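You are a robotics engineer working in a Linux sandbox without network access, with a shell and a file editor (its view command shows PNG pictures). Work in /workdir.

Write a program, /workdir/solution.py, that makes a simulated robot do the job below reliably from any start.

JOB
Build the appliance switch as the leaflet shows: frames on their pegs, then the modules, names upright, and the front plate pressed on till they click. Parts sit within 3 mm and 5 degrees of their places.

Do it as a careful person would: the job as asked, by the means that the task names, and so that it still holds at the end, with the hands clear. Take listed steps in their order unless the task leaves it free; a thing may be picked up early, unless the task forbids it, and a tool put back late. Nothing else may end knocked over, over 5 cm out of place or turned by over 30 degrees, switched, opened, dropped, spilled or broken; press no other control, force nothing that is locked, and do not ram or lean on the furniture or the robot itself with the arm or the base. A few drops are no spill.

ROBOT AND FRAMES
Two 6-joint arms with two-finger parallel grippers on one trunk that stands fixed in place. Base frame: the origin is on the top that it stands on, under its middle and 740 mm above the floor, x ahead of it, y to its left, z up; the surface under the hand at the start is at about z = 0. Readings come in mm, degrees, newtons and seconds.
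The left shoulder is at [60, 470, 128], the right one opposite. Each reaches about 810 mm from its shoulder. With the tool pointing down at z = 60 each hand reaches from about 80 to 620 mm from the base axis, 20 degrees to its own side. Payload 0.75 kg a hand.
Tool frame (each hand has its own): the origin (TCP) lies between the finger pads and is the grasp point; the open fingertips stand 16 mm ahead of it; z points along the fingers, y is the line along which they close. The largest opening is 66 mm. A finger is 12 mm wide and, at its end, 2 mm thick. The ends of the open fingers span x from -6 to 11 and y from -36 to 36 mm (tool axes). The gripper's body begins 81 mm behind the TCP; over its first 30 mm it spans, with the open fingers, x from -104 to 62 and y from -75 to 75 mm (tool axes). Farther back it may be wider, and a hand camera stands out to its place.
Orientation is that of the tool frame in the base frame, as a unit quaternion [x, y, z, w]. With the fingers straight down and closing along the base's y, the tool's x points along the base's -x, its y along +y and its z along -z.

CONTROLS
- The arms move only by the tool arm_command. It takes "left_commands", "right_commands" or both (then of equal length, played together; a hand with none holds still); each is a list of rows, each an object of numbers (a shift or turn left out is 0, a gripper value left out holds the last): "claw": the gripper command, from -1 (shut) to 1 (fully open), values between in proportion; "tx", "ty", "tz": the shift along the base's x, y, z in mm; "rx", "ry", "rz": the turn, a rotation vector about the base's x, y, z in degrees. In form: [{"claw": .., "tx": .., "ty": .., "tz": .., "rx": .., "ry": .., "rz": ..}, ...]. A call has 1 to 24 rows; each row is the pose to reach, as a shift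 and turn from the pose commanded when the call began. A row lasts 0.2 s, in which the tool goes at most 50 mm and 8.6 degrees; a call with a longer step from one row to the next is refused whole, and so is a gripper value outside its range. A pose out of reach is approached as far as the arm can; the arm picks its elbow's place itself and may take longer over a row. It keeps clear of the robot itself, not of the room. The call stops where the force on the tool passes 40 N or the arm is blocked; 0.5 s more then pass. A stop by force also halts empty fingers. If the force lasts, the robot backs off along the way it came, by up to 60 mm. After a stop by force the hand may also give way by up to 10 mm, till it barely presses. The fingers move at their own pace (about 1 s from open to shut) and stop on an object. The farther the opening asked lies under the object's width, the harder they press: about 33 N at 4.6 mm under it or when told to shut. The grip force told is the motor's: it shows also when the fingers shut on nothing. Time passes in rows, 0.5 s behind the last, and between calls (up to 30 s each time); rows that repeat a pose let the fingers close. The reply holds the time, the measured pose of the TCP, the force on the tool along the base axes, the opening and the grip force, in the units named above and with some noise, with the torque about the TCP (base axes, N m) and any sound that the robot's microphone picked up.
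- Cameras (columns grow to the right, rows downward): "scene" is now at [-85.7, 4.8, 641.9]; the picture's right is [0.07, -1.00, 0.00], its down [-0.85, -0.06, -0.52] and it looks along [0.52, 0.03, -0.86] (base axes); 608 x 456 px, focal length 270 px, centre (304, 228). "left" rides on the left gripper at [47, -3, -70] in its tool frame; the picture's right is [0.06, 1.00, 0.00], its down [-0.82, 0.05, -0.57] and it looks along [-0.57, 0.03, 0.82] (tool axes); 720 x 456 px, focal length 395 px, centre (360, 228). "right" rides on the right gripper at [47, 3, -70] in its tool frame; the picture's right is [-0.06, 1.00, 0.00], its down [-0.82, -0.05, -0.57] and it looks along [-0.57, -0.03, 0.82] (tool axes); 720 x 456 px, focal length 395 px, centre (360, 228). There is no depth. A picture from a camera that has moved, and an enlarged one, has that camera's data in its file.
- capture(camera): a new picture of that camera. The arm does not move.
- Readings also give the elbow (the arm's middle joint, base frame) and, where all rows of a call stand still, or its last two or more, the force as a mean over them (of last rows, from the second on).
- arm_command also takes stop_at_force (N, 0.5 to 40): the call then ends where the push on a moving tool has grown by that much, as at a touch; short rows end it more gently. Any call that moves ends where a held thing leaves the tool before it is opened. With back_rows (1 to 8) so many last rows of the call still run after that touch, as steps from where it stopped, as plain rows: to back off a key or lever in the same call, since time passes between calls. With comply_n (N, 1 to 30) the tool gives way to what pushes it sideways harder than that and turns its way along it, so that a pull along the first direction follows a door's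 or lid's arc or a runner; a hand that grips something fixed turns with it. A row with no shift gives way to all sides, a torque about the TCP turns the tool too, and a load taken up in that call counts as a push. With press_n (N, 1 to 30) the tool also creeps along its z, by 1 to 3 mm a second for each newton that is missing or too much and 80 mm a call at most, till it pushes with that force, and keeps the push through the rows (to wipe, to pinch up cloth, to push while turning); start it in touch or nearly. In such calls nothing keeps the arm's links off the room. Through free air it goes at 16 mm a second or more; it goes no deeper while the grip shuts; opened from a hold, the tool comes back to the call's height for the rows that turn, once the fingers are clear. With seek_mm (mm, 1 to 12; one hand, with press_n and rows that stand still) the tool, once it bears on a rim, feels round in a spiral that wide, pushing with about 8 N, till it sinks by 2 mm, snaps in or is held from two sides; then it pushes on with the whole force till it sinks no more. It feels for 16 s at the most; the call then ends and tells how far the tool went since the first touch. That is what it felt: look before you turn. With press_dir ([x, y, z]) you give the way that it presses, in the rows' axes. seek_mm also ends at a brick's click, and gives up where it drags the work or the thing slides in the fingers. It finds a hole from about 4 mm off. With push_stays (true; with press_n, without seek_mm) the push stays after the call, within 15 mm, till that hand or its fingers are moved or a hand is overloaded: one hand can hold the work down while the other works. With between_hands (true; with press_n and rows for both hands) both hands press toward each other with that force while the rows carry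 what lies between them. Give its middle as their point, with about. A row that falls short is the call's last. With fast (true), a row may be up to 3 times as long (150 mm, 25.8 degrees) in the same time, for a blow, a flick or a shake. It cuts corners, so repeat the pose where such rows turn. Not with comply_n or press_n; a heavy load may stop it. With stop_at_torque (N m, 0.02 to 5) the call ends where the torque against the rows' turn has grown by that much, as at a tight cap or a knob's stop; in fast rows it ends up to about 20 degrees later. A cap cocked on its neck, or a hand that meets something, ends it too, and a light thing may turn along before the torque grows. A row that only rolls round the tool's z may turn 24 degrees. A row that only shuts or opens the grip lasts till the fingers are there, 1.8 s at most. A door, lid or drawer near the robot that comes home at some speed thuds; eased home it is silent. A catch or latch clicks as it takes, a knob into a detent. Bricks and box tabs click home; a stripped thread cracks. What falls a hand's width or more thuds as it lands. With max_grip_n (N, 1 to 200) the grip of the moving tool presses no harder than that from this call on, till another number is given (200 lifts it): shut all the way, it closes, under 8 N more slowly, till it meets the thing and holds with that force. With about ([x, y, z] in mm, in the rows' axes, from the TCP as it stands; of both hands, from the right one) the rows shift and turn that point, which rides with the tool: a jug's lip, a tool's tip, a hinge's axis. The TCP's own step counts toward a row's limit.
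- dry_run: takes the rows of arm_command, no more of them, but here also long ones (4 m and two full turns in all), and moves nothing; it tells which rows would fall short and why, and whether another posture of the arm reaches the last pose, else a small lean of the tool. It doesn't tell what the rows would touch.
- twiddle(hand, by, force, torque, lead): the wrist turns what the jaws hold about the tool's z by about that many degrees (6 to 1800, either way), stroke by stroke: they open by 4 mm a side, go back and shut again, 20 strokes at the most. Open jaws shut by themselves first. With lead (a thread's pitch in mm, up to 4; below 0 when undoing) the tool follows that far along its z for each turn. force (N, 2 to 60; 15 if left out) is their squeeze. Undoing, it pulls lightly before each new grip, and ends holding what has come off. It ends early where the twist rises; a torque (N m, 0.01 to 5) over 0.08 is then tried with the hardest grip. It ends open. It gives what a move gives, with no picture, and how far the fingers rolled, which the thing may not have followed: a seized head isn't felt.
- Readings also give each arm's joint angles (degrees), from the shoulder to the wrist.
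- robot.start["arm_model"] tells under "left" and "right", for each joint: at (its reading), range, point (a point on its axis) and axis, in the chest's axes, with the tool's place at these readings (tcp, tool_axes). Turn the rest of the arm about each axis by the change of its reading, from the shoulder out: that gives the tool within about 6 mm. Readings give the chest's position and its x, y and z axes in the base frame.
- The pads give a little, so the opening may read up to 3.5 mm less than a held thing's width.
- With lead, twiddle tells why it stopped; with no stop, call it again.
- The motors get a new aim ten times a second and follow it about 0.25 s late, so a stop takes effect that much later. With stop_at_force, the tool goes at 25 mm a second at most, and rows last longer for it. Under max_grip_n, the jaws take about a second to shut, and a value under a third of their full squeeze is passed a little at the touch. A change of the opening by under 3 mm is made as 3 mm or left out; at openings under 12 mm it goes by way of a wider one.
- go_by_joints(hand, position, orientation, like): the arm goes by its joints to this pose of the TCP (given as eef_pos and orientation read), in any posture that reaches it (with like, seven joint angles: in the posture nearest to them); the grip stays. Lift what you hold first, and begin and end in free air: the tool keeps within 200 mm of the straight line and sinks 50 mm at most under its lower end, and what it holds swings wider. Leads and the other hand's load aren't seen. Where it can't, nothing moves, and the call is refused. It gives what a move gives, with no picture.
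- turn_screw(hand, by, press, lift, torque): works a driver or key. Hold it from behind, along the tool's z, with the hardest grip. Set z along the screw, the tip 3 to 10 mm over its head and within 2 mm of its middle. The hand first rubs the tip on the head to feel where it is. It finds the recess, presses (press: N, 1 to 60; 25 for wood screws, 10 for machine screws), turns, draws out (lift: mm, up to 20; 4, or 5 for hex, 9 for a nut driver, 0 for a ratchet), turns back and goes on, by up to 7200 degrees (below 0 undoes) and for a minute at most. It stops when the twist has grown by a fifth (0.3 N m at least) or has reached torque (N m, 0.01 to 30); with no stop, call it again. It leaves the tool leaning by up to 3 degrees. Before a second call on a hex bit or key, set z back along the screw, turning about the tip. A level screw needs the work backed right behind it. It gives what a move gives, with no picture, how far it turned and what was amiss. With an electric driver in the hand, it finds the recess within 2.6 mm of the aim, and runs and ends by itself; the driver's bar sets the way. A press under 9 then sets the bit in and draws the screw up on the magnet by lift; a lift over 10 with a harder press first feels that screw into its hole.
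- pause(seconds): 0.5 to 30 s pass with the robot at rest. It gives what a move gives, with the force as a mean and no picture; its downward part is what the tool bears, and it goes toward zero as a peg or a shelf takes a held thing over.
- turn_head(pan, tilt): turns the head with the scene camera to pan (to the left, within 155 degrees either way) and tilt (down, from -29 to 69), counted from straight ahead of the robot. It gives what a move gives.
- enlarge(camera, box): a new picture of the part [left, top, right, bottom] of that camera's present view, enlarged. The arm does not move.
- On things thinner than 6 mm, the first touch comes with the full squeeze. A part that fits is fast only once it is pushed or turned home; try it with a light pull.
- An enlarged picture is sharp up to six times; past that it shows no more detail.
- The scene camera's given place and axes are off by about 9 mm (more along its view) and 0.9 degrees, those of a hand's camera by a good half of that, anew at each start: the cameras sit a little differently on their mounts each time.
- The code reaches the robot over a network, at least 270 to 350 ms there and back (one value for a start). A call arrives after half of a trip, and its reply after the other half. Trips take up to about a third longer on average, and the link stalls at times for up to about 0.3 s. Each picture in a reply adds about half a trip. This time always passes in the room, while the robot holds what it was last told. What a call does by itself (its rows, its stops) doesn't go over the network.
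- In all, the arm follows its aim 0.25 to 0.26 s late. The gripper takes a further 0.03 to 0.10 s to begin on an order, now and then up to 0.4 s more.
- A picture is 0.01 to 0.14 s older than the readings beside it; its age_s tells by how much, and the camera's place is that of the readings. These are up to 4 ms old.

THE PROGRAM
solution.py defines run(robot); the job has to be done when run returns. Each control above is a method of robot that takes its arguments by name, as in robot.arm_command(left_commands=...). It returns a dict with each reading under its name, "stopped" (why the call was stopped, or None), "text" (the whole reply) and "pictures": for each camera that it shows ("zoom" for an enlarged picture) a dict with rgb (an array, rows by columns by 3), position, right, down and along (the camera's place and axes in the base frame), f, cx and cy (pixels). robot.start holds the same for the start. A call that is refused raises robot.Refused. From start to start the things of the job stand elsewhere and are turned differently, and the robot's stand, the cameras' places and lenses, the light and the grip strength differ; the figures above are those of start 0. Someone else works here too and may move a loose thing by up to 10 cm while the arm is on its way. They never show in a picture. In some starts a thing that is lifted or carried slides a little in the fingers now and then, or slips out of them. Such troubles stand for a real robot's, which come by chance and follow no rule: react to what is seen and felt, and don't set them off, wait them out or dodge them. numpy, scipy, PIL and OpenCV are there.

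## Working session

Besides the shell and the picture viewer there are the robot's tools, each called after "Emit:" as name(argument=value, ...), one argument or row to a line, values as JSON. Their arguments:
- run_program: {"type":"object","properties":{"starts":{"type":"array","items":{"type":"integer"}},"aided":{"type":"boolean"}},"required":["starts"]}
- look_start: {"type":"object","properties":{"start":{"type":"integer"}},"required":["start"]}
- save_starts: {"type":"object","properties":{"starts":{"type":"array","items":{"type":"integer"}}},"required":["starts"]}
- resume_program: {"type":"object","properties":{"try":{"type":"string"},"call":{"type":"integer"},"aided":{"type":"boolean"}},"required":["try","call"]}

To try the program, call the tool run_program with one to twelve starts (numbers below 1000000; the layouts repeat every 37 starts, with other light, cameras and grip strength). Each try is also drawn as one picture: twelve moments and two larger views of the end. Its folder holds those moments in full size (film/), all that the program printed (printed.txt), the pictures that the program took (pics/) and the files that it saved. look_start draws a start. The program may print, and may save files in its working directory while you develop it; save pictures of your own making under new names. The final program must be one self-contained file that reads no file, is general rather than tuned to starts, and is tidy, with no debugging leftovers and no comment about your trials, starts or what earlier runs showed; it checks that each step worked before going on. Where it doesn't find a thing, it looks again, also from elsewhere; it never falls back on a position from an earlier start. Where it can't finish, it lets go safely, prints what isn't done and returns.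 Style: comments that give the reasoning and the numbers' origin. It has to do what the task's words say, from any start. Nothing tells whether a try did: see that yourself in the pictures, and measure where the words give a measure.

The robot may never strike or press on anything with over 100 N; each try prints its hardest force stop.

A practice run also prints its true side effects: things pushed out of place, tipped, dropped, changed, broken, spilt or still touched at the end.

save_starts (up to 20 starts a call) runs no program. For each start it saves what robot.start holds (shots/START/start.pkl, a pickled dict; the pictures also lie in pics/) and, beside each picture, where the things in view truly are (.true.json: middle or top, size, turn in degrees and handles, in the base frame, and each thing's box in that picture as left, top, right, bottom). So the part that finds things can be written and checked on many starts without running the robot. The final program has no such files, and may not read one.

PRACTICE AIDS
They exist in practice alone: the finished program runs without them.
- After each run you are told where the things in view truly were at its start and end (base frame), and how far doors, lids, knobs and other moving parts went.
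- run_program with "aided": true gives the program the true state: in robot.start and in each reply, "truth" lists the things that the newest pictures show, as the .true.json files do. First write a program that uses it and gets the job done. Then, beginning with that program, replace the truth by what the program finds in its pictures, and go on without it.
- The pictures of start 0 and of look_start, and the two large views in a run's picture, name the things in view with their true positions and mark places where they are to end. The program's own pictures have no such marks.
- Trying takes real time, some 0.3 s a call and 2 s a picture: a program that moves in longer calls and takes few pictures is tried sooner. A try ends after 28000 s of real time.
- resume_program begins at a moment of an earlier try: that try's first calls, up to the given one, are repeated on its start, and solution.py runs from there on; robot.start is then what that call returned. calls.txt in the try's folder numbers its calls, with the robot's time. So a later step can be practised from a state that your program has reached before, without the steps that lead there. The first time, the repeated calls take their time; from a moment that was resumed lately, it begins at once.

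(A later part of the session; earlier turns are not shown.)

```bash
cd /workdir && cat src/f_scene.py
```

```text
# ---------------------------------------------------------------------------------------------
# The scene: where the box, the leaflet and the parts are, and ways round them.
# ---------------------------------------------------------------------------------------------

# The head's mast and the two arms' feet, as the scene camera shows them.
ROBOT = ([stud(-10, 0, 52, 0, 70, "black"), block(-40, 0, 65, 30, 70, 700, "black")]
         + [stud(60, 470 * side, r, 0, z, "black") for side in BOTH for r, z in ((112, 22), (62, 150))])
# The robot keeps a hand, by its readings, out of this space round each foot (mapped with dry_run).
GUARD = [stud(60, 470 * side, 118, 0, 88, "black", 6) for side in BOTH]
TABLE = [block(300, 0, 900, 900, -50, 0, "bench")]

# Bench points (x, y) to look at and the hand's lean for each. A view shows a strip 600 mm wide and
# 130 mm deep in front of the fingers, and the hand stays short of and above the leaflet.
SURVEY = [(x, y, lean) for y in (-250, 130, 420)
          for x, lean in ((110, 10), (230, 10), (350, 0), (470, -15))]
# Each further survey looks from elsewhere: its views are shifted (mm) and turned (degrees).
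ELSEWHERE = ((0, 0, 0), (-50, -110, 12), (25, 90, -12))
# For each family: the turns of its plan view to try, how many places, and its half sizes.
HUNTS = {"plate": (np.arange(0, 90, 7.5), 3, (70, 70, 15)),
         "frame": (np.arange(0, 180, 10), 6, (66, 26, 10)),
         "module": ([0], 24, (25, 25, 25))}
SURE = 0.62     # true parts show over 0.7 of their outline, look-alikes under 0.6


def family_of(kind):
    return kind if kind in ("frame", "plate") else "module"


def views_of(pictures, family, place):
    """The pictures, first those that show most of a part at a place, and most from above."""
    corners = apply(place, np.mgrid[-1:2, -1:2, 1:2].reshape(3, -1).T * HUNTS[family][2])
    return sorted(pictures, reverse=True, key=lambda picture: (
        picture.shows(corners).mean() + 0.5 * unit(picture.eye - place[:3, 3])[2]))


class Part:
    """A loose part at pose T. Its kind is "module" as long as its face hasn't been seen."""

    def __init__(self, kind, T):
        self.kind, self.T = kind, T
        self.family = family_of(kind)
        self.failed = []        # the holds that went wrong with it where it lies
        self.moves = 0          # how often it has been set down again

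    @property
    def solids(self):
        return moved(SHAPES[self.kind], self.T)

    @property
    def upright(self):
        return angle(self.T[:3, 2], Z) < 30

    def covers(self, point):
        """Whether a point lies over the part, so that a second match there is an echo of it."""
        if self.family == "module":
            return room_at(point, self.solids) < 8
        return (np.abs(apply(inv(self.T), point))[:2] < HUNTS[self.family][2][:2]).all()


class Slot:
    """A part's place in the box's axes. `local` follows the part within its play."""

    def __init__(self, name, kind, place, frame=None):
        self.name, self.kind, self.frame = name, kind, frame
        self.nominal = self.local = pose(place)
        self.filled = self.home = False
        self.tried = []         # the holds with which it has been pressed

    @property
    def solids(self):
        return moved(SHAPES[self.kind], self.local) if self.filled else []


def leaflet_steps():
    """The frames, the switches in the far row, the fuses in the near row, then the plate."""
    far, near = Slot("far frame", "frame", Y * ROW), Slot("near frame", "frame", -Y * ROW)
    windows = [(PITCH * (i - 1.5), 0, FRAME_TOP) for i in range(4)]
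    return ([far, near]
            + [Slot(kind + " switch", kind, Y * ROW + at, far) for kind, at in zip(SWITCHES, windows)]
            + [Slot("fuse %d" % (i + 1), "fuse", at - Y * ROW, near) for i, at in enumerate(windows)]
            + [Slot("front plate", "plate", (0, 0, 0))])


class Scene:
    def __init__(self, robot):
        self.arms = self.left, self.right = Arm(robot, "left"), Arm(robot, "right")
        self.slots = leaflet_steps()
        self.box, self.leaflet, self.bare = None, None, None
        self.box_seen = False   # whether the box was where expected when last looked at
        self.loose = []

    def assembly(self, but=None):
        """The box and what is on it, in the box's axes."""
        return BOX + [solid for slot in self.slots if slot is not but for solid in slot.solids]

    def fixed(self):
        return ROBOT + ([] if self.leaflet is None else moved(LEAFLET, self.leaflet))

    def things(self, but=None):
        """All that the fingers must not touch, the bench aside."""
        solids = self.fixed() + ([] if self.box is None else moved(self.assembly(), self.box))
        return solids + [solid for part in self.loose if part is not but for solid in part.solids]

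    def travel(self, arm, T, load=(), within=4.0, opening=None):
        """Goes to T by the lowest way that is clear; `load` is a held shape in the tool's axes."""
        if opening is not None and abs(arm.opening - opening) > 2:
            arm.open_to(opening)
        hand, solids, A = hand_balls(arm.opening, load), self.things() + TABLE + GUARD, arm.T
        ends = [(P[:3, 3], clearance(arm.balls(P, hand), solids) - 2) for P in (A, T)]

        def raised(P, height, pull):
            out = (P[:3, 3] - shoulder(arm.side)) * (1, 1, 0)
            return shifted(P, Z * (height - P[2, 3]) - unit(out) * np.clip(norm(out) - 250, 0, pull))

        def lack(way):
            # The hand trails by up to 10 mm; near its ends a way can be no clearer than they are.
            worst = 0
            for P in (P for a, b in zip([A] + way, way) for P in arm.line(a, b, 20)):
                need = min([18] + [room + 0.3 * norm(P[:3, 3] - end) for end, room in ends])
                worst = max(worst, need - clearance(arm.balls(P, hand), solids),
                            10 * (joints_for(arm.side, P) is None))
                if worst >= least:
                    break
            return worst

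        best, least = [T], np.inf
        ways = [[T]] + [[raised(P, max(A[2, 3], T[2, 3]) + rise, pull) for P in (A, T)] + [T]
                        for rise in (0, 25, 55, 100, 160) for pull in (0, 70, 150)]
        for way in ways:
            if lack(way) < least:
                best, least = way, lack(way)
            if least == 0:
                break
        if least > 0: say("  travel lacks", round(least, 1))  #DEV
        if least > 14:
            raise Trouble("there is no clear way for the %s arm" % arm.name)
        for P in best[:-1]:
            arm.move(P, 8, tries=1)
        if not arm.move(T, within) and arm.off(T) > 8:
            raise Trouble("the %s arm does not get there" % arm.name)

    def park(self, arm):
        T = pose((230, -430 * arm.side, 230), attitude(0))
        if arm.off(T) > 20:
            self.travel(arm, T, within=10)

    def use(self, arm):
        """Gets the other arm out of the way."""
        self.park(self.left if arm is self.right else self.right)
        return arm

    def look_at(self, arm, target, distance, R, up=10.0):
        self.travel(self.use(arm), arm.view(target, distance, R, up), within=6, opening=66)
        return arm.look()

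    def sight_box(self, picture):
        T = shifted(propose([picture], "box", np.arange(-130, -49, 8), [])[0][1], Z * BOX_TOP)
        guesses = [T @ pose(R=rot(Z * turn)) for turn in (-6, 0, 6)]
        match = search(picture, self.assembly(), guesses, 20, belief((20, 20, 15, 5, 5, 5)))
        note("box", BOX, match)  #DEV
        return match if match.score > 0.55 and match.points > 150 else None

    def views_of_box(self, arm, centre):
        """Close pictures of the box, one by one, from several sides and heights."""
        for distance, yaw, lean in ((230, 10, -5), (200, 70, -15), (220, 130, -12),
                                    (260, 40, 0), (230, 100, -5), (200, -10, -10)):
            view = centre[:3, 3], distance, attitude(yaw * arm.side, lean)
            if arm.strain(arm.view(*view)) < np.inf:
                yield self.look_at(arm, *view)

    def find_box(self):
        """Finds the box, then looks at it from several sides to learn each arm's errors."""
        for x, y in ((280, 20), (200, 100), (360, 100), (200, -80), (360, -80)):
            match = self.sight_box(self.look_at(self.left, (x, y, 0), 330, attitude(0), 15))
            if match:
                break
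        else:
            raise Trouble("the box was not found")
        centre, sightings = match.T, []
        for arm in self.arms:
            seen = []
            for picture in self.views_of_box(arm, centre):
                match = self.sight_box(picture)
                if match:
                    seen.append((arm, arm.q, match, picture.T))
                if len(seen) == 3:
                    break
            if not seen:
                raise Trouble("the %s camera does not make out the box" % arm.name)
            arm.learn_camera()
            sightings += seen
        self.box, self.box_seen = calibrate(self.arms, sightings, centre), True
        say("box", self.box[:3, 3], heading(self.box[:3, 0]), "n", len(sightings), self.left.error, self.right.error)  #DEV

    def survey(self, turn=0):
        """Looks over the whole bench and lists the loose parts anew."""
        dx, dy, yaw = ELSEWHERE[turn % len(ELSEWHERE)]
        pictures = []
        for x, y, lean in SURVEY:
            arm = self.right if y < 0 else self.left
            view = (x + dx, y + dy, 0), 320 / np.cos(np.radians(15 - lean)), attitude(yaw, lean), 20
            if arm.strain(arm.view(*view)) < np.inf:
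                pictures.append(self.look_at(arm, *view))
        self.detect(pictures)
        missing = [family for family in HUNTS if self.missing(family)]
        if missing and turn > 0:
            for arm in self.arms:
                pictures += islice(self.views_of_box(arm, self.box), 2)
            for family in missing:
                self.hunt_at_box(pictures, family)

    def detect(self, pictures):
        self.loose = []
        if self.leaflet is None:
            score, place = propose(pictures, "leaflet", np.arange(-130, -49, 2), self.things())[0]
            say("leaflet", score, place[:2, 3], heading(place[:3, 0]))  #DEV
            if score < 0.6:
                raise Trouble("the leaflet was not found")
            self.leaflet = place
        for family in HUNTS:
            if self.missing(family):
                self.hunt(pictures, family, RESTS[:2])
        # What is still missing may have fallen, and then lies in some less common way.
        if self.missing("module"):
            self.hunt(pictures, "module", RESTS[2:])
        # Bench that shows bare, or is covered by no more than a part, is a place to set things down.
        like = birds_eye(pictures, [mask(picture, []) for picture in pictures], "bench", 0)[0]
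        for part in self.loose:
            like[np.linalg.norm(GRID - part.T[:2, 3], axis=-1) < 45] = part.family == "module"
        self.bare = cv2.distanceTransform(np.uint8(cv2.blur(like, (3, 3)) > 0.4), cv2.DIST_L2, 3) * CELL

    def missing(self, family):
        wanted = sum(family_of(slot.kind) == family and not slot.filled for slot in self.slots)
        return wanted > sum(part.family == family for part in self.loose)

    def hunt(self, pictures, family, rests):
        """Lists the parts of a family that lie on the bench."""
        yaws, count, _ = HUNTS[family]
        things, found = self.things(), []
        for score, place in propose(pictures, family, yaws, things, count):
            # A likely place gets a second chance in the next best picture.
            for picture in views_of(pictures, family, place)[:int(score > 0.4) + int(score > 0.6)]:
                kind, match = recognise(picture, family, place, things, rests)
                # The leaflet's drawings and edges can look like parts.
                real = room_at(match.T[:3, 3], self.fixed()) > 8
                if match.score > SURE and match.points > 25 and real:
                    found.append((match.score, Part(kind, match.T)))
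                if match.score > SURE + 0.1:
                    break
        self.enlist(found)

    def enlist(self, found):
        """Adds (score, part) finds to the loose parts; of several at one place, the best."""
        for score, part in sorted(found, key=lambda entry: -entry[0]):
            if not any(other.covers(part.T[:3, 3]) for other in self.loose):
                self.loose.append(part)
                say("  found", part.kind, part.T[:3, 3], round(heading(part.T[:3, 0])), round(angle(part.T[:3, 2], Z)), round(score, 2))  #DEV

    def hunt_at_box(self, pictures, family):
        """Lists a part that lies on the box or leans on it, by trying every place."""
        shape, support, found = SHAPES[family], moved(self.assembly(), self.box), []
        reach, plenty, least = (110, 100, 0.55) if family == "module" else (165, 250, 0.45)
        for offset in np.mgrid[-reach:reach + 1:22, -reach:reach + 1:22, 0:1].reshape(3, -1).T:
            guesses = fallen(family, self.box[:3, 3] * (1, 1, 0) + offset, support)
            picture = views_of(pictures, family, guesses[0])[0]
            match = search(picture, shape, guesses, 12, belief((8, 8, 6, 8, 8, 8)), support, tries=2)
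            # The box's own edges can pass for a part that is mostly hidden, so few points count
            # less; and a match that is sunk into the assembly is one on what is built in.
            merit = match.score * min(match.points / plenty, 1) ** 0.5
            if merit > 0.4: say("  box hunt", round(merit, 2), match.points, match.T[:3, 3], round(heading(match.T[:3, 0])), round(angle(match.T[:3, 2], Z)), round(leeway(moved(shape, match.T), support), 1))  #DEV
            if merit < least or not -6 < leeway(moved(shape, match.T), support) < 10:
                continue
            # A white module's outline is also found in the white box, so its colours must show.
            kind, T = identify(picture, match.T) if family == "module" else (family, match.T)
            if kind != "module" or shows_body(picture, T, support):
                found.append((merit, Part(kind, T)))
        for entry in sorted(found, key=lambda entry: -entry[0]):
            if self.missing(family):
                self.enlist([entry])
```

```bash
cd /workdir && cat src/a_geom.py src/b_shapes.py; cat w/dev.py; cat w/x_dropmod.py
```

```text
import copy
import re
from collections import namedtuple
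from itertools import islice
from math import acos, atan2, cos, hypot, sin

import cv2
import numpy as np
from scipy.optimize import least_squares
from scipy.spatial.transform import Rotation

# ---------------------------------------------------------------------------------------------
# Poses. A pose is a 4 x 4 matrix; lengths are in mm and angles in degrees.
# ---------------------------------------------------------------------------------------------

X, Y, Z = np.eye(3)


def unit(v):
    return v / (np.linalg.norm(v, axis=-1, keepdims=True) + 1e-12)


def rot(vector):
    return cv2.Rodrigues(np.radians(np.asarray(vector, float)))[0]


def rotvec(R):
    return Rotation.from_matrix(R).as_rotvec(degrees=True)


def pose(p=(0, 0, 0), R=None):
    T = np.eye(4)
    T[:3, 3] = p
    if R is not None:
        T[:3, :3] = R
    return T


def inv(T):
    return pose(-T[:3, :3].T @ T[:3, 3], T[:3, :3].T)


def apply(T, points):
    return np.asarray(points, float) @ T[:3, :3].T + T[:3, 3]


def nudge(T, step):
    """T shifted by step[:3] and turned about its origin by step[3:], both in the outer axes."""
    return pose(T[:3, 3] + step[:3], rot(step[3:]) @ T[:3, :3])


def gap(A, B):
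    """The step that nudges B onto A."""
    return np.r_[A[:3, 3] - B[:3, 3], rotvec(A[:3, :3] @ B[:3, :3].T)]


def shifted(T, shift):
    return pose(T[:3, 3] + shift, T[:3, :3])


def heading(v):
    return np.degrees(np.arctan2(v[1], v[0]))


def wrap(angle, period=360.0):
    return (angle + period / 2) % period - period / 2


def angle(a, b):
    return np.degrees(np.arccos(np.clip(unit(a) @ unit(b), -1, 1)))


def norm(v):
    return float(np.linalg.norm(v))


# ---------------------------------------------------------------------------------------------
# Shapes. Each thing is a list of convex solids, with sizes measured from close pictures. A thing's
# x runs along a row of windows (to the robot's right once built), y away from the robot, z up.
# ---------------------------------------------------------------------------------------------

def opponent(rgb):
    """Brightness and two colour differences; colour counts double, as shading leaves it alone."""
    mix = np.array([[.58, .58, .58], [1.41, -1.41, 0], [.82, .82, -1.63]], np.float32)
    return np.asarray(rgb, np.float32) @ mix.T


# RGB of faces that look up and of those that look sideways, once a picture is scaled so that the
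# bench has the colour BENCH; then the share by which shade or reflections change the brightness.
BENCH = np.array([106.0, 128.0, 109.0])
PAINT = {
    "bench": ((89, 108, 92), (89, 108, 92), 0),         # in the shade beside a thing
    "white": ((195, 195, 195), (150, 152, 152), 0.1),
    "hollow": ((135, 135, 135), (125, 125, 127), 0.25),
    "black": ((52, 52, 58), (36, 38, 40), 0),
    "red": ((165, 52, 50), (135, 35, 35), 0),
    "green": ((66, 135, 72), (48, 112, 52), 0),
    "blue": ((51, 87, 156), (36, 66, 135), 0),
    "brown": ((144, 110, 76), (115, 85, 58), 0),
    "orange": ((195, 114, 45), (165, 95, 32), 0),
    "steel": ((150, 153, 159), (72, 82, 81), 0.45),
    "brass": ((160, 136, 72), (66, 64, 30), 0.5),
    "peg": ((140, 112, 45), (125, 100, 42), 0.3),
    "wood": ((142, 110, 64), (105, 82, 48), 0),
    "card": ((185, 188, 172), (185, 188, 172), 0.1),
    "finger": ((38, 38, 38), (38, 38, 38), 0),
}
PAINTS = list(PAINT)
TONES = opponent([paint[:2] for paint in PAINT.values()])
SHEEN = np.array([paint[2] for paint in PAINT.values()])


class Solid:
    """A convex solid through a stack of rings that each have the same number of corners."""

    def __init__(self, rings, paint, smooth=False):
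        rings = np.array(rings, float)
        k, n = rings.shape[:2]
        self.corners = v = rings.reshape(-1, 3)
        self.paint, self.smooth = PAINTS.index(paint), smooth
        self.centre = v.mean(0)
        self.radius = np.linalg.norm(v - self.centre, axis=1).max()
        faces = [list(range(n)), list(range((k - 1) * n, k * n))]
        faces += [[r * n + i, r * n + (i + 1) % n, (r + 1) * n + (i + 1) % n, (r + 1) * n + i]
                  for r in range(k - 1) for i in range(n)]
        normals = np.array([unit(np.cross(v[f[2]] - v[f[0]], v[f[-1]] - v[f[1]])) for f in faces])
        middles = np.array([v[f].mean(0) for f in faces])
        self.normals = normals * np.sign(((middles - self.centre) * normals).sum(1))[:, None]
        self.offsets = (self.normals * middles).sum(1)
        beside = {}
        for j, face in enumerate(faces):
            for ends in zip(face, face[1:] + face[:1]):
                beside.setdefault(tuple(sorted(ends)), []).append(j)
        self.edges, self.edge_faces = np.array(list(beside)), np.array(list(beside.values()))


def block(x, y, hx, hy, z0, z1, paint, top=0.0, foot=0.0):
    """A cuboid round (x, y) with half sizes hx, hy, chamfered at its top and foot."""
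    levels = [(z0, foot), (z0 + foot, 0)] if foot else [(z0, 0)]
    levels += [(z1 - top, 0), (z1, top)] if top else [(z1, 0)]
    signs = ((-1, -1), (1, -1), (1, 1), (-1, 1))
    return Solid([[(x + a * (hx - c), y + b * (hy - c), z) for a, b in signs] for z, c in levels],
                 paint)


def stud(x, y, r, z0, z1, paint, top=0.0):
    levels = [(z0, 0), (z1 - top, 0), (z1, top)] if top else [(z0, 0), (z1, 0)]
    turn = np.arange(12) * np.pi / 6
    return Solid([[(x + (r - c) * np.cos(a), y + (r - c) * np.sin(a), z) for a in turn]
                  for z, c in levels], paint, smooth=True)


BOTH = (-1, 1)
ROW, PITCH = 30.0, 25.0     # the rows lie at y = +-ROW, a row's windows PITCH apart
BOX_TOP = 46.0              # the box's rim above the bench; the box's origin is in this plane
PEG, FRAME_TOP, PLATE_TOP = 7.8, 8.0, 15.0
BODY, FLANGE, HEAD = 22.0, 3.0, 13.0    # a module below and above its flange's underside

BOX = ([block(0, 0, 100, 95, -BOX_TOP, -34.4, "wood"), block(0, 0, 52.1, 68.1, -34.4, -31, "hollow")]
       + [block(a * 62.5, 0, 10.4, 68.1, -34.4, 0, "white") for a in BOTH]
       + [block(0, a * 70.5, 72.9, 2.4, -34.4, 0, "white") for a in BOTH]
       + [stud(a * 58, b * ROW, 2.85, 0, PEG, "peg", 1.4) for a in BOTH for b in BOTH])

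FRAME = ([block(0, a * 22.25, 66, 3.75, 0, FRAME_TOP, "steel") for a in BOTH]
         + [block(a * 57.05, 0, 8.95, 18.5, 0, FRAME_TOP, "steel") for a in BOTH]
         + [block(i * PITCH, 0, 1.9, 18.5, 0, FRAME_TOP, "steel") for i in (-1, 0, 1)]
         + [stud(a * 58, 0, 3.65, FRAME_TOP, FRAME_TOP + .02, "black") for a in BOTH])

PLATE = ([block(0, a * 60.3, 73, 12.7, 12, PLATE_TOP, "brass") for a in BOTH]
         + [block(a * 61.67, 0, 11.33, 47.6, 12, PLATE_TOP, "brass") for a in BOTH]
         + [block(0, 0, 50.34, 12.4, 12, PLATE_TOP, "brass")]
         + [block(a * 72, 0, 1, 73, 0, 12, "brass") for a in BOTH]
         + [block(0, a * 72, 71, 1, 0, 12, "brass") for a in BOTH])

BLANK = [block(0, 0, 10.1, 18, -BODY, 0, "black", foot=2),
         block(0, 0, 12.1, 22.5, 0, FLANGE, "white"),
         block(0, 0, 12.1, 17, FLANGE, HEAD, "white", top=1.5)]

# The leaflet's far row from left to right; a name is upright when the orange lamp is at +y.
SWITCHES = ("red", "black", "blue", "green")
SHAPES = {name: BLANK + [block(0, -4, 7.9, 9.4, HEAD, 17, name, top=.6),
                         block(0, 11, 5, 2, HEAD, 13.8, "orange")] for name in SWITCHES}
SHAPES.update(fuse=BLANK + [block(0, 0, 6, 12.5, HEAD, 14.3, "brown"),
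                            stud(0, 0, 2.25, 14.3, 14.8, "white")],
              module=BLANK, box=BOX, frame=FRAME, plate=PLATE)

# The leaflet is a 420 x 300 mm card that leans back by 62 degrees from its foot; with the prop
# behind it, it is 195 mm deep.
LEAFLET = [Solid([[(x, -4, 0), (x, 200, 0), (x, 150, 268), (x, 137, 268)]
                  for x in (-215, 215)], "white")]


def fingers(opening):
    """The fingers in the tool's axes; fitted to their outline in the hand cameras."""
    def ring(side, z):
        back = (16 - z) / 36
        near, far = opening / 2 + 3.44 * back, opening / 2 + 2.07 + 14.87 * back
        front, rear = 8.87 + 7.44 * back, -0.93 - 12.84 * back
        return [(rear, side * near, z), (front, side * near, z),
                (front, side * far, z), (rear, side * far, z)]
    return [Solid([ring(side, -48), ring(side, 16)], "finger") for side in BOTH]


def moved(shape, T):
    """A copy of a shape as it lies at pose T."""
    out = []
    for solid in shape:
        twin = copy.copy(solid)
        twin.corners, twin.centre = apply(T, solid.corners), apply(T, solid.centre)
        twin.normals = solid.normals @ T[:3, :3].T
        twin.offsets = solid.offsets + twin.normals @ T[:3, 3]
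        out.append(twin)
    return out


def cast(solids, eye, rays):
    """For each ray: how far along it the first solid lies, that solid's paint and its normal."""
    depth, paint = np.full(len(rays), 1e5), np.zeros(len(rays), int)
    normal = np.tile(Z, (len(rays), 1))
    ways = unit(rays)
    for solid in solids:
        to = solid.centre - eye
        near = np.flatnonzero(to @ to - (ways @ to) ** 2 < solid.radius ** 2)
        if not len(near):
            continue
        slope = rays[near] @ solid.normals.T + 1e-9
        t = (solid.offsets - solid.normals @ eye) / slope
        entries = np.where(slope < 0, t, -np.inf)
        enter, leave = entries.max(1), np.where(slope > 0, t, np.inf).min(1)
        hit = (enter < leave) & (enter > 0) & (enter < depth[near])
        i = near[hit]
        depth[i], paint[i], normal[i] = enter[hit], solid.paint, solid.normals[entries[hit].argmax(1)]
    return depth, paint, normal


def tone(paint, normal):
    up = np.clip((normal[:, 2:] - 0.2) / 0.5, 0, 1)
    return up * TONES[paint, 0] + (1 - up) * TONES[paint, 1]


import pickle
np.set_printoptions(precision=1,suppress=True,linewidth=200,legacy='1.25')
TRACE=[];SHOTS=[];IDS=[];LOG=[]
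def dump(**k):
    shots=[dict(s,data=dict(s['data'],rgb=cv2.imencode('.jpg',s['data']['rgb'],[1,95,cv2.IMWRITE_JPEG_SAMPLING_FACTOR,cv2.IMWRITE_JPEG_SAMPLING_FACTOR_444])[1])) for s in SHOTS]
    for s in shots: s['fits']=[(t,[vars(x) for x in sh],T,sc) for t,sh,T,sc in s.get('fits',[])]
    pickle.dump(dict(trace=TRACE,shots=shots,**k),open('log.pkl','wb'))
    open('log.txt','w').write('\n'.join(LOG)+'\n')
def note(tag,shape,m):
    if SHOTS: SHOTS[-1]['fits'].append((tag,list(shape),m.T,m.score))
def say(*a): LOG.append(' '.join(map(str,a))+('  #%d'%(len(SHOTS)-1) if str(a[0]).startswith('   ') else ''))
_print=print
def print(*a): say('!!',*a); _print(*a)
def status(a,tag,ref):
    t=TRACE[-1][-1].split('\n'); f=[l for l in t if l.startswith(a.name+'_wrist_force')]
    g=gap(a.T,ref); g[:3]=apply(a.T,TIP)-apply(ref,TIP)
    LOG.append('     %s %s F%s o%s c%d %s'%(tag,g,f[-1].split(':')[1],a.opening,len(TRACE),[l for l in t if l.startswith('heard')] or ''))
def resumed(robot):
    if robot.start.get("t",0)>30:
        r=robot.arm_command(left_commands=[{"claw":1}],right_commands=[{"claw":1}])
        r=dict(r); r["pictures"]={n:robot.capture(camera=n)["pictures"][n] for n in("left","right")}
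        robot.start=r
STOP=None
def sabotage(job,slot,goal): pass
STOP="plate"; DONE=set(); ROUNDS,PASSES=1,10
def sabotage(job,slot,goal):
    if slot.name in DONE or slot.name not in("red switch","blue switch","fuse 1","fuse 3"): return
    DONE.add(slot.name); arm=job.hold.arm; rng=np.random.default_rng(int(abs(job.box[0,3])*1e4)+len(DONE))
    T=nudge(goal,np.r_[rng.uniform(-30,20),rng.uniform(-70,5),rng.uniform(28,50),0,0,rng.uniform(-15,15)])
    job.travel(arm,T@inv(job.held),job.load); arm.open_to(66); say("DROP",T[:3,3],heading(T[:3,0]),len(SHOTS)); raise Trouble("test drop")
```

```bash
cd /workdir && cat src/d_arm.py src/e_motion.py
```

```text
# ---------------------------------------------------------------------------------------------
# The arms' geometry, from robot.start["arm_model"]: shoulder, 306 mm upper arm, 300 mm forearm and
# a wrist whose three axes meet 199.7 mm behind the TCP. The left arm mirrors the right.
# ---------------------------------------------------------------------------------------------

LINKS = np.array([[0, 0, 0], [59.5, 0, 300], [0, 0, 200], [0, 0, 100], [0, 0, 104.7], [0, 0, 95]])
UPPER, CROOK, FORE, HAND_LENGTH = hypot(59.5, 300), atan2(59.5, 300), 300.0, 199.7
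DOWN = np.diag([-1.0, 1.0, -1.0])
TIP = np.array([4.0, 0.0, 16.0])    # midway between the fingertips, in the tool's axes


def shoulder(side):
    return np.array([60.0, -470.0 * side, 128.0])


def chain(side, q):
    """The tool's pose, and each joint's axis and a point on it; side is 1 for the right arm."""
    p, R, axes, points = shoulder(side), np.eye(3), [], []
    for value, axis, link in zip(q, (Z * side, Y, Y, Z * side, Y, Z * side), LINKS):
        axes.append(R @ axis)
        points.append(p)
        R = R @ rot(axis * value)
        p = p + R @ link
    return pose(p, R), np.array(axes), np.array(points)


def joints_for(side, T, nearest=False):
    """The elbow-up joint angles for a tool pose; out of reach, None or else the nearest."""
    x, y, z = (T[:3, 3] - HAND_LENGTH * T[:3, 2] - shoulder(side)).tolist()
    cosine = (x * x + y * y + z * z - UPPER ** 2 - FORE ** 2) / (2 * UPPER * FORE)
    if abs(cosine) > 1 and not nearest:
        return None
    bend = acos(min(max(cosine, -1), 1))
    lift = atan2(hypot(x, y), z) - CROOK - atan2(FORE * sin(bend), UPPER + FORE * cos(bend))
    waist, elbow = atan2(y, x), bend + CROOK
    c, s, C, S = cos(waist), sin(waist), cos(lift + elbow), sin(lift + elbow)
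    M = (np.array([[c * C, s * C, -S], [-s, c, 0], [c * S, s * S, C]]) @ T[:3, :3]).tolist()
    return np.degrees([side * waist, lift, elbow, side * atan2(M[1][2], M[0][2]),
                       atan2(hypot(M[0][2], M[1][2]), M[2][2]), side * atan2(M[2][1], -M[2][0])])


def jacobian(side, q, point):
    """How a point of the hand shifts (mm) and the hand turns for a degree of each joint."""
    _, axes, points = chain(side, q)
    return np.vstack([np.radians(np.cross(axes, point - points)).T, axes.T])


def leverage(side, q):
    """Gravity's pull on each joint, as metres of lever times the share of the mass beyond it."""
    T, axes, points = chain(side, q)
    masses = ((T[:3, 3] - 110 * T[:3, 2], 1.0, 6), (points[3], 0.8, 3), (points[2], 0.7, 2))
    pull = np.zeros(6)
    for place, mass, joints in masses:
        pull[:joints] += mass * (np.cross(place - points, -Z) * axes).sum(1)[:joints] / 1000
    return pull


def attitude(yaw, lean=0.0):
    """Fingers down, turned by yaw; a positive lean swings the camera's view toward straight down."""
    return rot(Z * yaw) @ DOWN @ rot(Y * lean)


def nominal_mount(side):
    """The camera's pose in the tool's axes as the robot tells it."""
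    return pose((47.3, 3.0 * side, -69.9), rot(Z * 3.44 * side) @ rot(Y * -35.08) @ rot(Z * 90))


# The hand as balls (x, y, z, radius), measured from side views: the rail, the camera on its stalk,
# the housing opposite and the wrist. The radii hold a margin of about 6 mm.
HAND = np.array([(x, y, -87, 23) for x in (-20, 18) for y in (-62, -31, 0, 31, 62)]
                + [(54, 0, -85, 19), (35, 0, -88, 15), (-50, 0, -125, 24)]
                + [(x, y, z, 27) for x, z in ((-97, -115), (-78, -123)) for y in (-10, 10)]
                + [(0, 0, z, 44) for z in (-125, -160, -200)], float)


def load_balls(solids):
    """Corners and the edges' middles, as balls without a radius."""
    points = [np.vstack([solid.corners, solid.corners[solid.edges].mean(1)]) for solid in solids]
    return np.pad(np.vstack([np.zeros((0, 3))] + points), ((0, 0), (0, 1)))


def hand_balls(opening, load=()):
    back = np.array([0, 4, 9, 15, 23, 33, 45, 60, 76.0])
    front, rear = 8.87 + 0.21 * back + 0.15 * np.maximum(back - 45, 0), -0.93 - 0.36 * back
    near, far = opening / 2 + 0.1 * back, opening / 2 + 2.07 + np.minimum(0.41 * back, 25)
    balls = [np.c_[x, s * y, 16 - back, back / 20] for s in BOTH for y in (near, far)
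             for x in (front, (front + rear) / 2, rear)]
    return np.vstack([HAND, load_balls(load)] + balls)


def clearance(balls, solids):
    """The least gap between balls and any of the solids, 60 mm at the most."""
    gaps = [60.0]
    low, high = balls[:, :3].min(0) - 100, balls[:, :3].max(0) + 100
    for solid in solids:
        if norm(solid.centre - np.clip(solid.centre, low, high)) < solid.radius:
            outside = (solid.normals @ balls[:, :3].T - solid.offsets[:, None]).max(0)
            gaps.append((outside - balls[:, 3]).min())
    return min(gaps)


def room_at(point, solids):
    return clearance(np.r_[point, 0][None], solids)


# ---------------------------------------------------------------------------------------------
# Moving. Two things stand between a command and the fingertips. Each joint rests anywhere within a
# band of friction round its aim, so every row leads each joint by that band in the way it turns.
# And each joint truly stands some degrees off its reading, which pictures of the box reveal.
# ---------------------------------------------------------------------------------------------

# Measured by stepping each joint to and fro: its spring (N m a degree) and half its band (degrees).
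SPRING = np.array([0.76, 4.5, 4.0, 0.5, 0.5, 0.18])
BAND = np.array([0.21, 0.2, 0.38, 0.08, 0.06, 0.22])
BAND_PER_PULL = np.array([0, 0.48, 0, 0, 0, 0])
SAG_PER_PULL = np.array([0, 1.3, 1.2, 0, 0, 0])
SCATTER = 0.13      # degrees by which any move misses its aim, anew each time
# The joints' ranges less a margin; the elbow is kept bent and the wrist off its straight line.
LOWEST = np.array([-100, -98, 24, -110, 14, -170])
HIGHEST = np.array([120, 66, 170, 110, 122, 170])


class Trouble(Exception):
    """A step did not work; the job looks round and goes on from what it sees."""


class Arm:
    def __init__(self, robot, name):
        self.robot, self.name, self.side = robot, name, 1 if name == "right" else -1
        self.lead = np.zeros(6)             # how far each joint's aim is ahead of it, sag aside
        self.doubt = np.full(6, 0.1)        # the variance of that
        self.error = np.zeros(12)           # joint offsets, then how far each gives to gravity
        self.clicked = False                # whether a click was heard since this was last reset
        self.take(robot.start)
        self.shots = [(robot.start["pictures"][name], self.q)]
        self.told_mount = inv(self.told) @ self.camera_told(self.shots[0][0])
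        self.learn_camera()

    def learn_camera(self):
        """Colour cast and mount from the pictures so far; in their mean only the fingers are sharp."""
        frames = [data["rgb"] for data, _ in self.shots]
        colours = np.array([bench_colour(rgb) for rgb in frames])
        self.bench = np.median(colours / colours[:, 1:2], axis=0) * np.median(colours[:, 1])
        fits = [find_mount(self.side, dict(self.shots[0][0], rgb=rgb), self.opening)
                for rgb in [np.mean(frames, axis=0, dtype=np.float32)] + frames[1:]]
        self.mount = max(fits, key=lambda fit: fit[1])[0]

    @staticmethod
    def camera_told(data):
        axes = Rotation.from_matrix(np.c_[data["right"], data["down"], data["along"]])
        return pose(data["position"], axes.as_matrix())

    def take(self, reply):
        self.told = pose(reply[self.name + "_eef_pos"],
                         Rotation.from_quat(reply[self.name + "_orientation"]).as_matrix())
        self.q = joints_for(self.side, self.told, True)
        self.opening = reply[self.name + "_opening"]
        self.force = norm(reply[self.name + "_wrist_force"])
        self.listen(reply)

    def listen(self, reply):
        if re.search(r"heard:.*(snap|click)", reply.get("text", "")):
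            self.clicked = True

    def true_pose(self, q):
        return chain(self.side, q + self.deviation(q))[0]

    def deviation(self, q):
        return self.error[:6] + self.error[6:] * leverage(self.side, q)

    @property
    def T(self):
        """Where the tool truly is."""
        return self.true_pose(self.q)

    def reading_for(self, T):
        q = joints_for(self.side, T, True)
        return q - self.deviation(q - self.error[:6])

    def strain(self, T):
        """Infinite for a pose out of reach; else it grows as the wrist straightens or twists, and
        as the elbow straightens or folds the hand against the upper arm."""
        q = joints_for(self.side, T)
        if q is None or (q - self.error[:6] < LOWEST).any() or (q - self.error[:6] > HIGHEST).any():
            return np.inf
        elbow = max((55 - q[2]) / 10, (q[2] - 152) / 5, 0)
        return elbow ** 2 + (max(35 - q[4], 0) / 10) ** 2 + (q[3] / 50) ** 2

    def balls(self, T, hand):
        """The hand's balls at a pose, and some for the forearm."""
        elbow, wrist = chain(self.side, joints_for(self.side, T, True))[2][[2, 4]]
        forearm = [np.r_[wrist + s * (elbow - wrist), 45] for s in (0.2, 0.4, 0.7, 1)]
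        return np.vstack([np.c_[apply(T, hand[:, :3]), hand[:, 3]], forearm])

    def sag(self, q):
        return SAG_PER_PULL * leverage(self.side, q)

    def band(self, q):
        return BAND + BAND_PER_PULL * np.abs(leverage(self.side, q))

    def line(self, A, B, pace):
        """Poses on a straight line; the hand turns as the joints would, so within their ranges."""
        a, b = joints_for(self.side, A, True), joints_for(self.side, B, True)
        turn = np.abs(b - a)[[0, 3, 4, 5]].sum() / 2 + angle(A[:3, 2], B[:3, 2]) / 2
        turn = max(turn, abs(b[5] - a[5]) + abs(b[0] - a[0]))
        rows = int(np.ceil(max(norm((B - A)[:3, 3]) / pace, turn / 7, 0.01)))
        # The first and last rows are half as long, so that a held thing isn't jerked.
        shares = np.r_[np.arange(0.5, rows) / rows, 1] if rows > 1 else [1]
        return [pose((A + s * (B - A))[:3, 3], chain(self.side, a + s * (b - a))[0][:3, :3])
                for s in shares]

    def command(self, rows):
        try:
            reply = self.robot.arm_command(**{self.name + "_commands": rows})
        except self.robot.Refused as refusal:
            raise Trouble("a move of the %s arm was refused: %s" % (self.name, refusal))
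        self.take(reply)
        self.text = reply["text"]  #DEV
        return reply

    def play(self, aims):
        """Sends joint aims (readings plus leads) as rows, in as many calls as that takes."""
        origin = chain(self.side, self.q + self.lead - self.sag(self.q))[0]
        poses, last = [], origin
        for aim in aims:
            target = chain(self.side, aim - self.sag(aim))[0]
            step = gap(target, last)
            parts = int(max(norm(step[:3]) / 48, norm(step[3:]) / 8.3)) + 1
            poses += [nudge(last, step * (i + 1) / parts) for i in range(parts)]
            last = target
        for i in range(0, len(poses), 24):
            rows = [dict(zip(("tx", "ty", "tz", "rx", "ry", "rz"), map(float, gap(T, origin))))
                    for T in poses[i:i + 24]]
            origin = poses[i:i + 24][-1]
            before = self.q  #DEV
            reply = self.command(rows)
            TRACE.append((self.name, before, self.lead, np.array(aims), self.q, reply["text"]))  #DEV
            if reply["stopped"]:
                self.lead, self.doubt = self.sag(self.q), np.full(6, 0.3)
                raise Trouble("the %s arm stopped: %s" % (self.name, reply["stopped"]))
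        self.lead = aims[-1] - self.q

    def follow(self, poses, touching=False):
        before, rest, lead, aims = self.q, self.q, np.zeros(6), []
        for T in poses:
            q = self.reading_for(T)
            band, moving = self.band(q), np.abs(q - rest) > 0.04
            lead, rest = np.where(moving, np.sign(q - rest) * band, lead), np.where(moving, q, rest)
            aims.append(rest + lead)
        self.play(aims + aims[-1:] * 2)     # two rows more let the arm settle before it is read
        if not touching:
            # A joint that slid in free air stands at its band's edge. That corrects the estimate,
            # fully after a long move and only in part after a short one, which scatters as much.
            travel = np.abs(self.q - before)
            slid = (travel > 0.2) & (lead != 0)
            self.doubt += (0.02 * travel.max()) ** 2 + 0.03 ** 2
            gain = self.doubt / (self.doubt + SCATTER ** 2)
            self.lead += gain * (np.where(slid, lead, np.clip(self.lead, -band, band)) - self.lead)
            self.doubt *= 1 - gain * slid

    def off(self, T):
        """How far the hand is from T: mm at the fingertips, with a degree counted as 1 mm."""
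        here = self.T
        return max(norm(apply(T, TIP) - apply(here, TIP)), norm(gap(T, here)[3:]))

    def move(self, T, within=6.0, pace=30.0, tries=4, touching=False):
        """Goes straight to T, and again from the readings till it is near enough."""
        for _ in range(tries):
            if self.off(T) < within:
                return True
            self.follow(self.line(self.T, T, pace), touching)
        return self.off(T) < within

    def push(self, force, rest, rows=4):
        """Winds up each joint's spring from the readings `rest` so that the fingertips push with
        just this force (N). A command straight beyond the touch would push sideways as hard."""
        slopes = jacobian(self.side, rest + self.deviation(rest), apply(self.true_pose(rest), TIP))
        lead = np.degrees(slopes[:3].T @ force) / 1000 / SPRING
        lead += np.clip(lead, -self.band(rest), self.band(rest)) / 2
        start = self.q + self.lead
        self.play([start + s * (rest + lead - start)
                   for s in np.minimum(np.arange(1, rows + 3) / rows, 1)])

    def open_to(self, width):
        before = self.q
        self.command([{"claw": float(np.clip(width / 33 - 1, -1, 1))}])
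        self.lead = self.lead + before - self.q
        TRACE.append((self.name, before, self.lead, width, self.q, self.text))  #DEV

    def look(self):
        reply = self.robot.capture(camera=self.name)
        data = reply["pictures"][self.name]
        self.listen(reply)
        self.told = self.camera_told(data) @ inv(self.told_mount)
        self.q = joints_for(self.side, self.told, True)
        self.shots = self.shots[-5:] + [(data, self.q)]
        SHOTS.append(dict(error=self.error, name=self.name, data=data, q=self.q, opening=self.opening, T=self.T @ self.mount, mount=self.mount, bench=self.bench, call=len(TRACE), fits=[], truth=reply.get("truth")))  #DEV
        return self.picture(data, self.q)

    def picture(self, data, q):
        T = self.true_pose(q)
        return Picture(data, T @ self.mount, self.bench, moved(fingers(self.opening), T))

    def view(self, target, distance, R, up=10.0):
        """The tool's pose from which the camera sees a point `up` degrees above its axis."""
        ray = np.array([0, -np.sin(np.radians(up)), np.cos(np.radians(up))])
        return pose(target - R @ apply(self.mount, distance * ray), R)


def calibrate(arms, sightings, box):
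    """Fits the joints' errors so that all sightings (arm, readings, match, camera) show one box."""
    sigma = np.r_[1.5, 1, 1, 3, 3, 3, 0, 0.7, 0.7, 3, 3, 0]
    noise = np.diag([0.8, 0.8, 0.5, 0.25, 0.25, 0.2]) ** 2

    def misfit(x):
        for arm, error in zip(arms, x[3:].reshape(-1, 12)):
            arm.error = error * sigma
        T = pose((x[0], x[1], BOX_TOP), rot(Z * x[2]))
        off = [np.linalg.solve(np.linalg.cholesky(match.spread + noise),
                               gap(arm.true_pose(q) @ arm.mount @ inv(camera) @ match.T, T))
               for arm, q, match, camera in sightings]
        return np.r_[np.arcsinh(np.ravel(off) / 2) * 2, x[3:]]
    x = least_squares(misfit, np.r_[box[:2, 3], heading(box[:3, 0]), np.zeros(24)]).x
    misfit(x)   # leaves the best errors with the arms
    return pose((x[0], x[1], BOX_TOP), rot(Z * x[2]))
```

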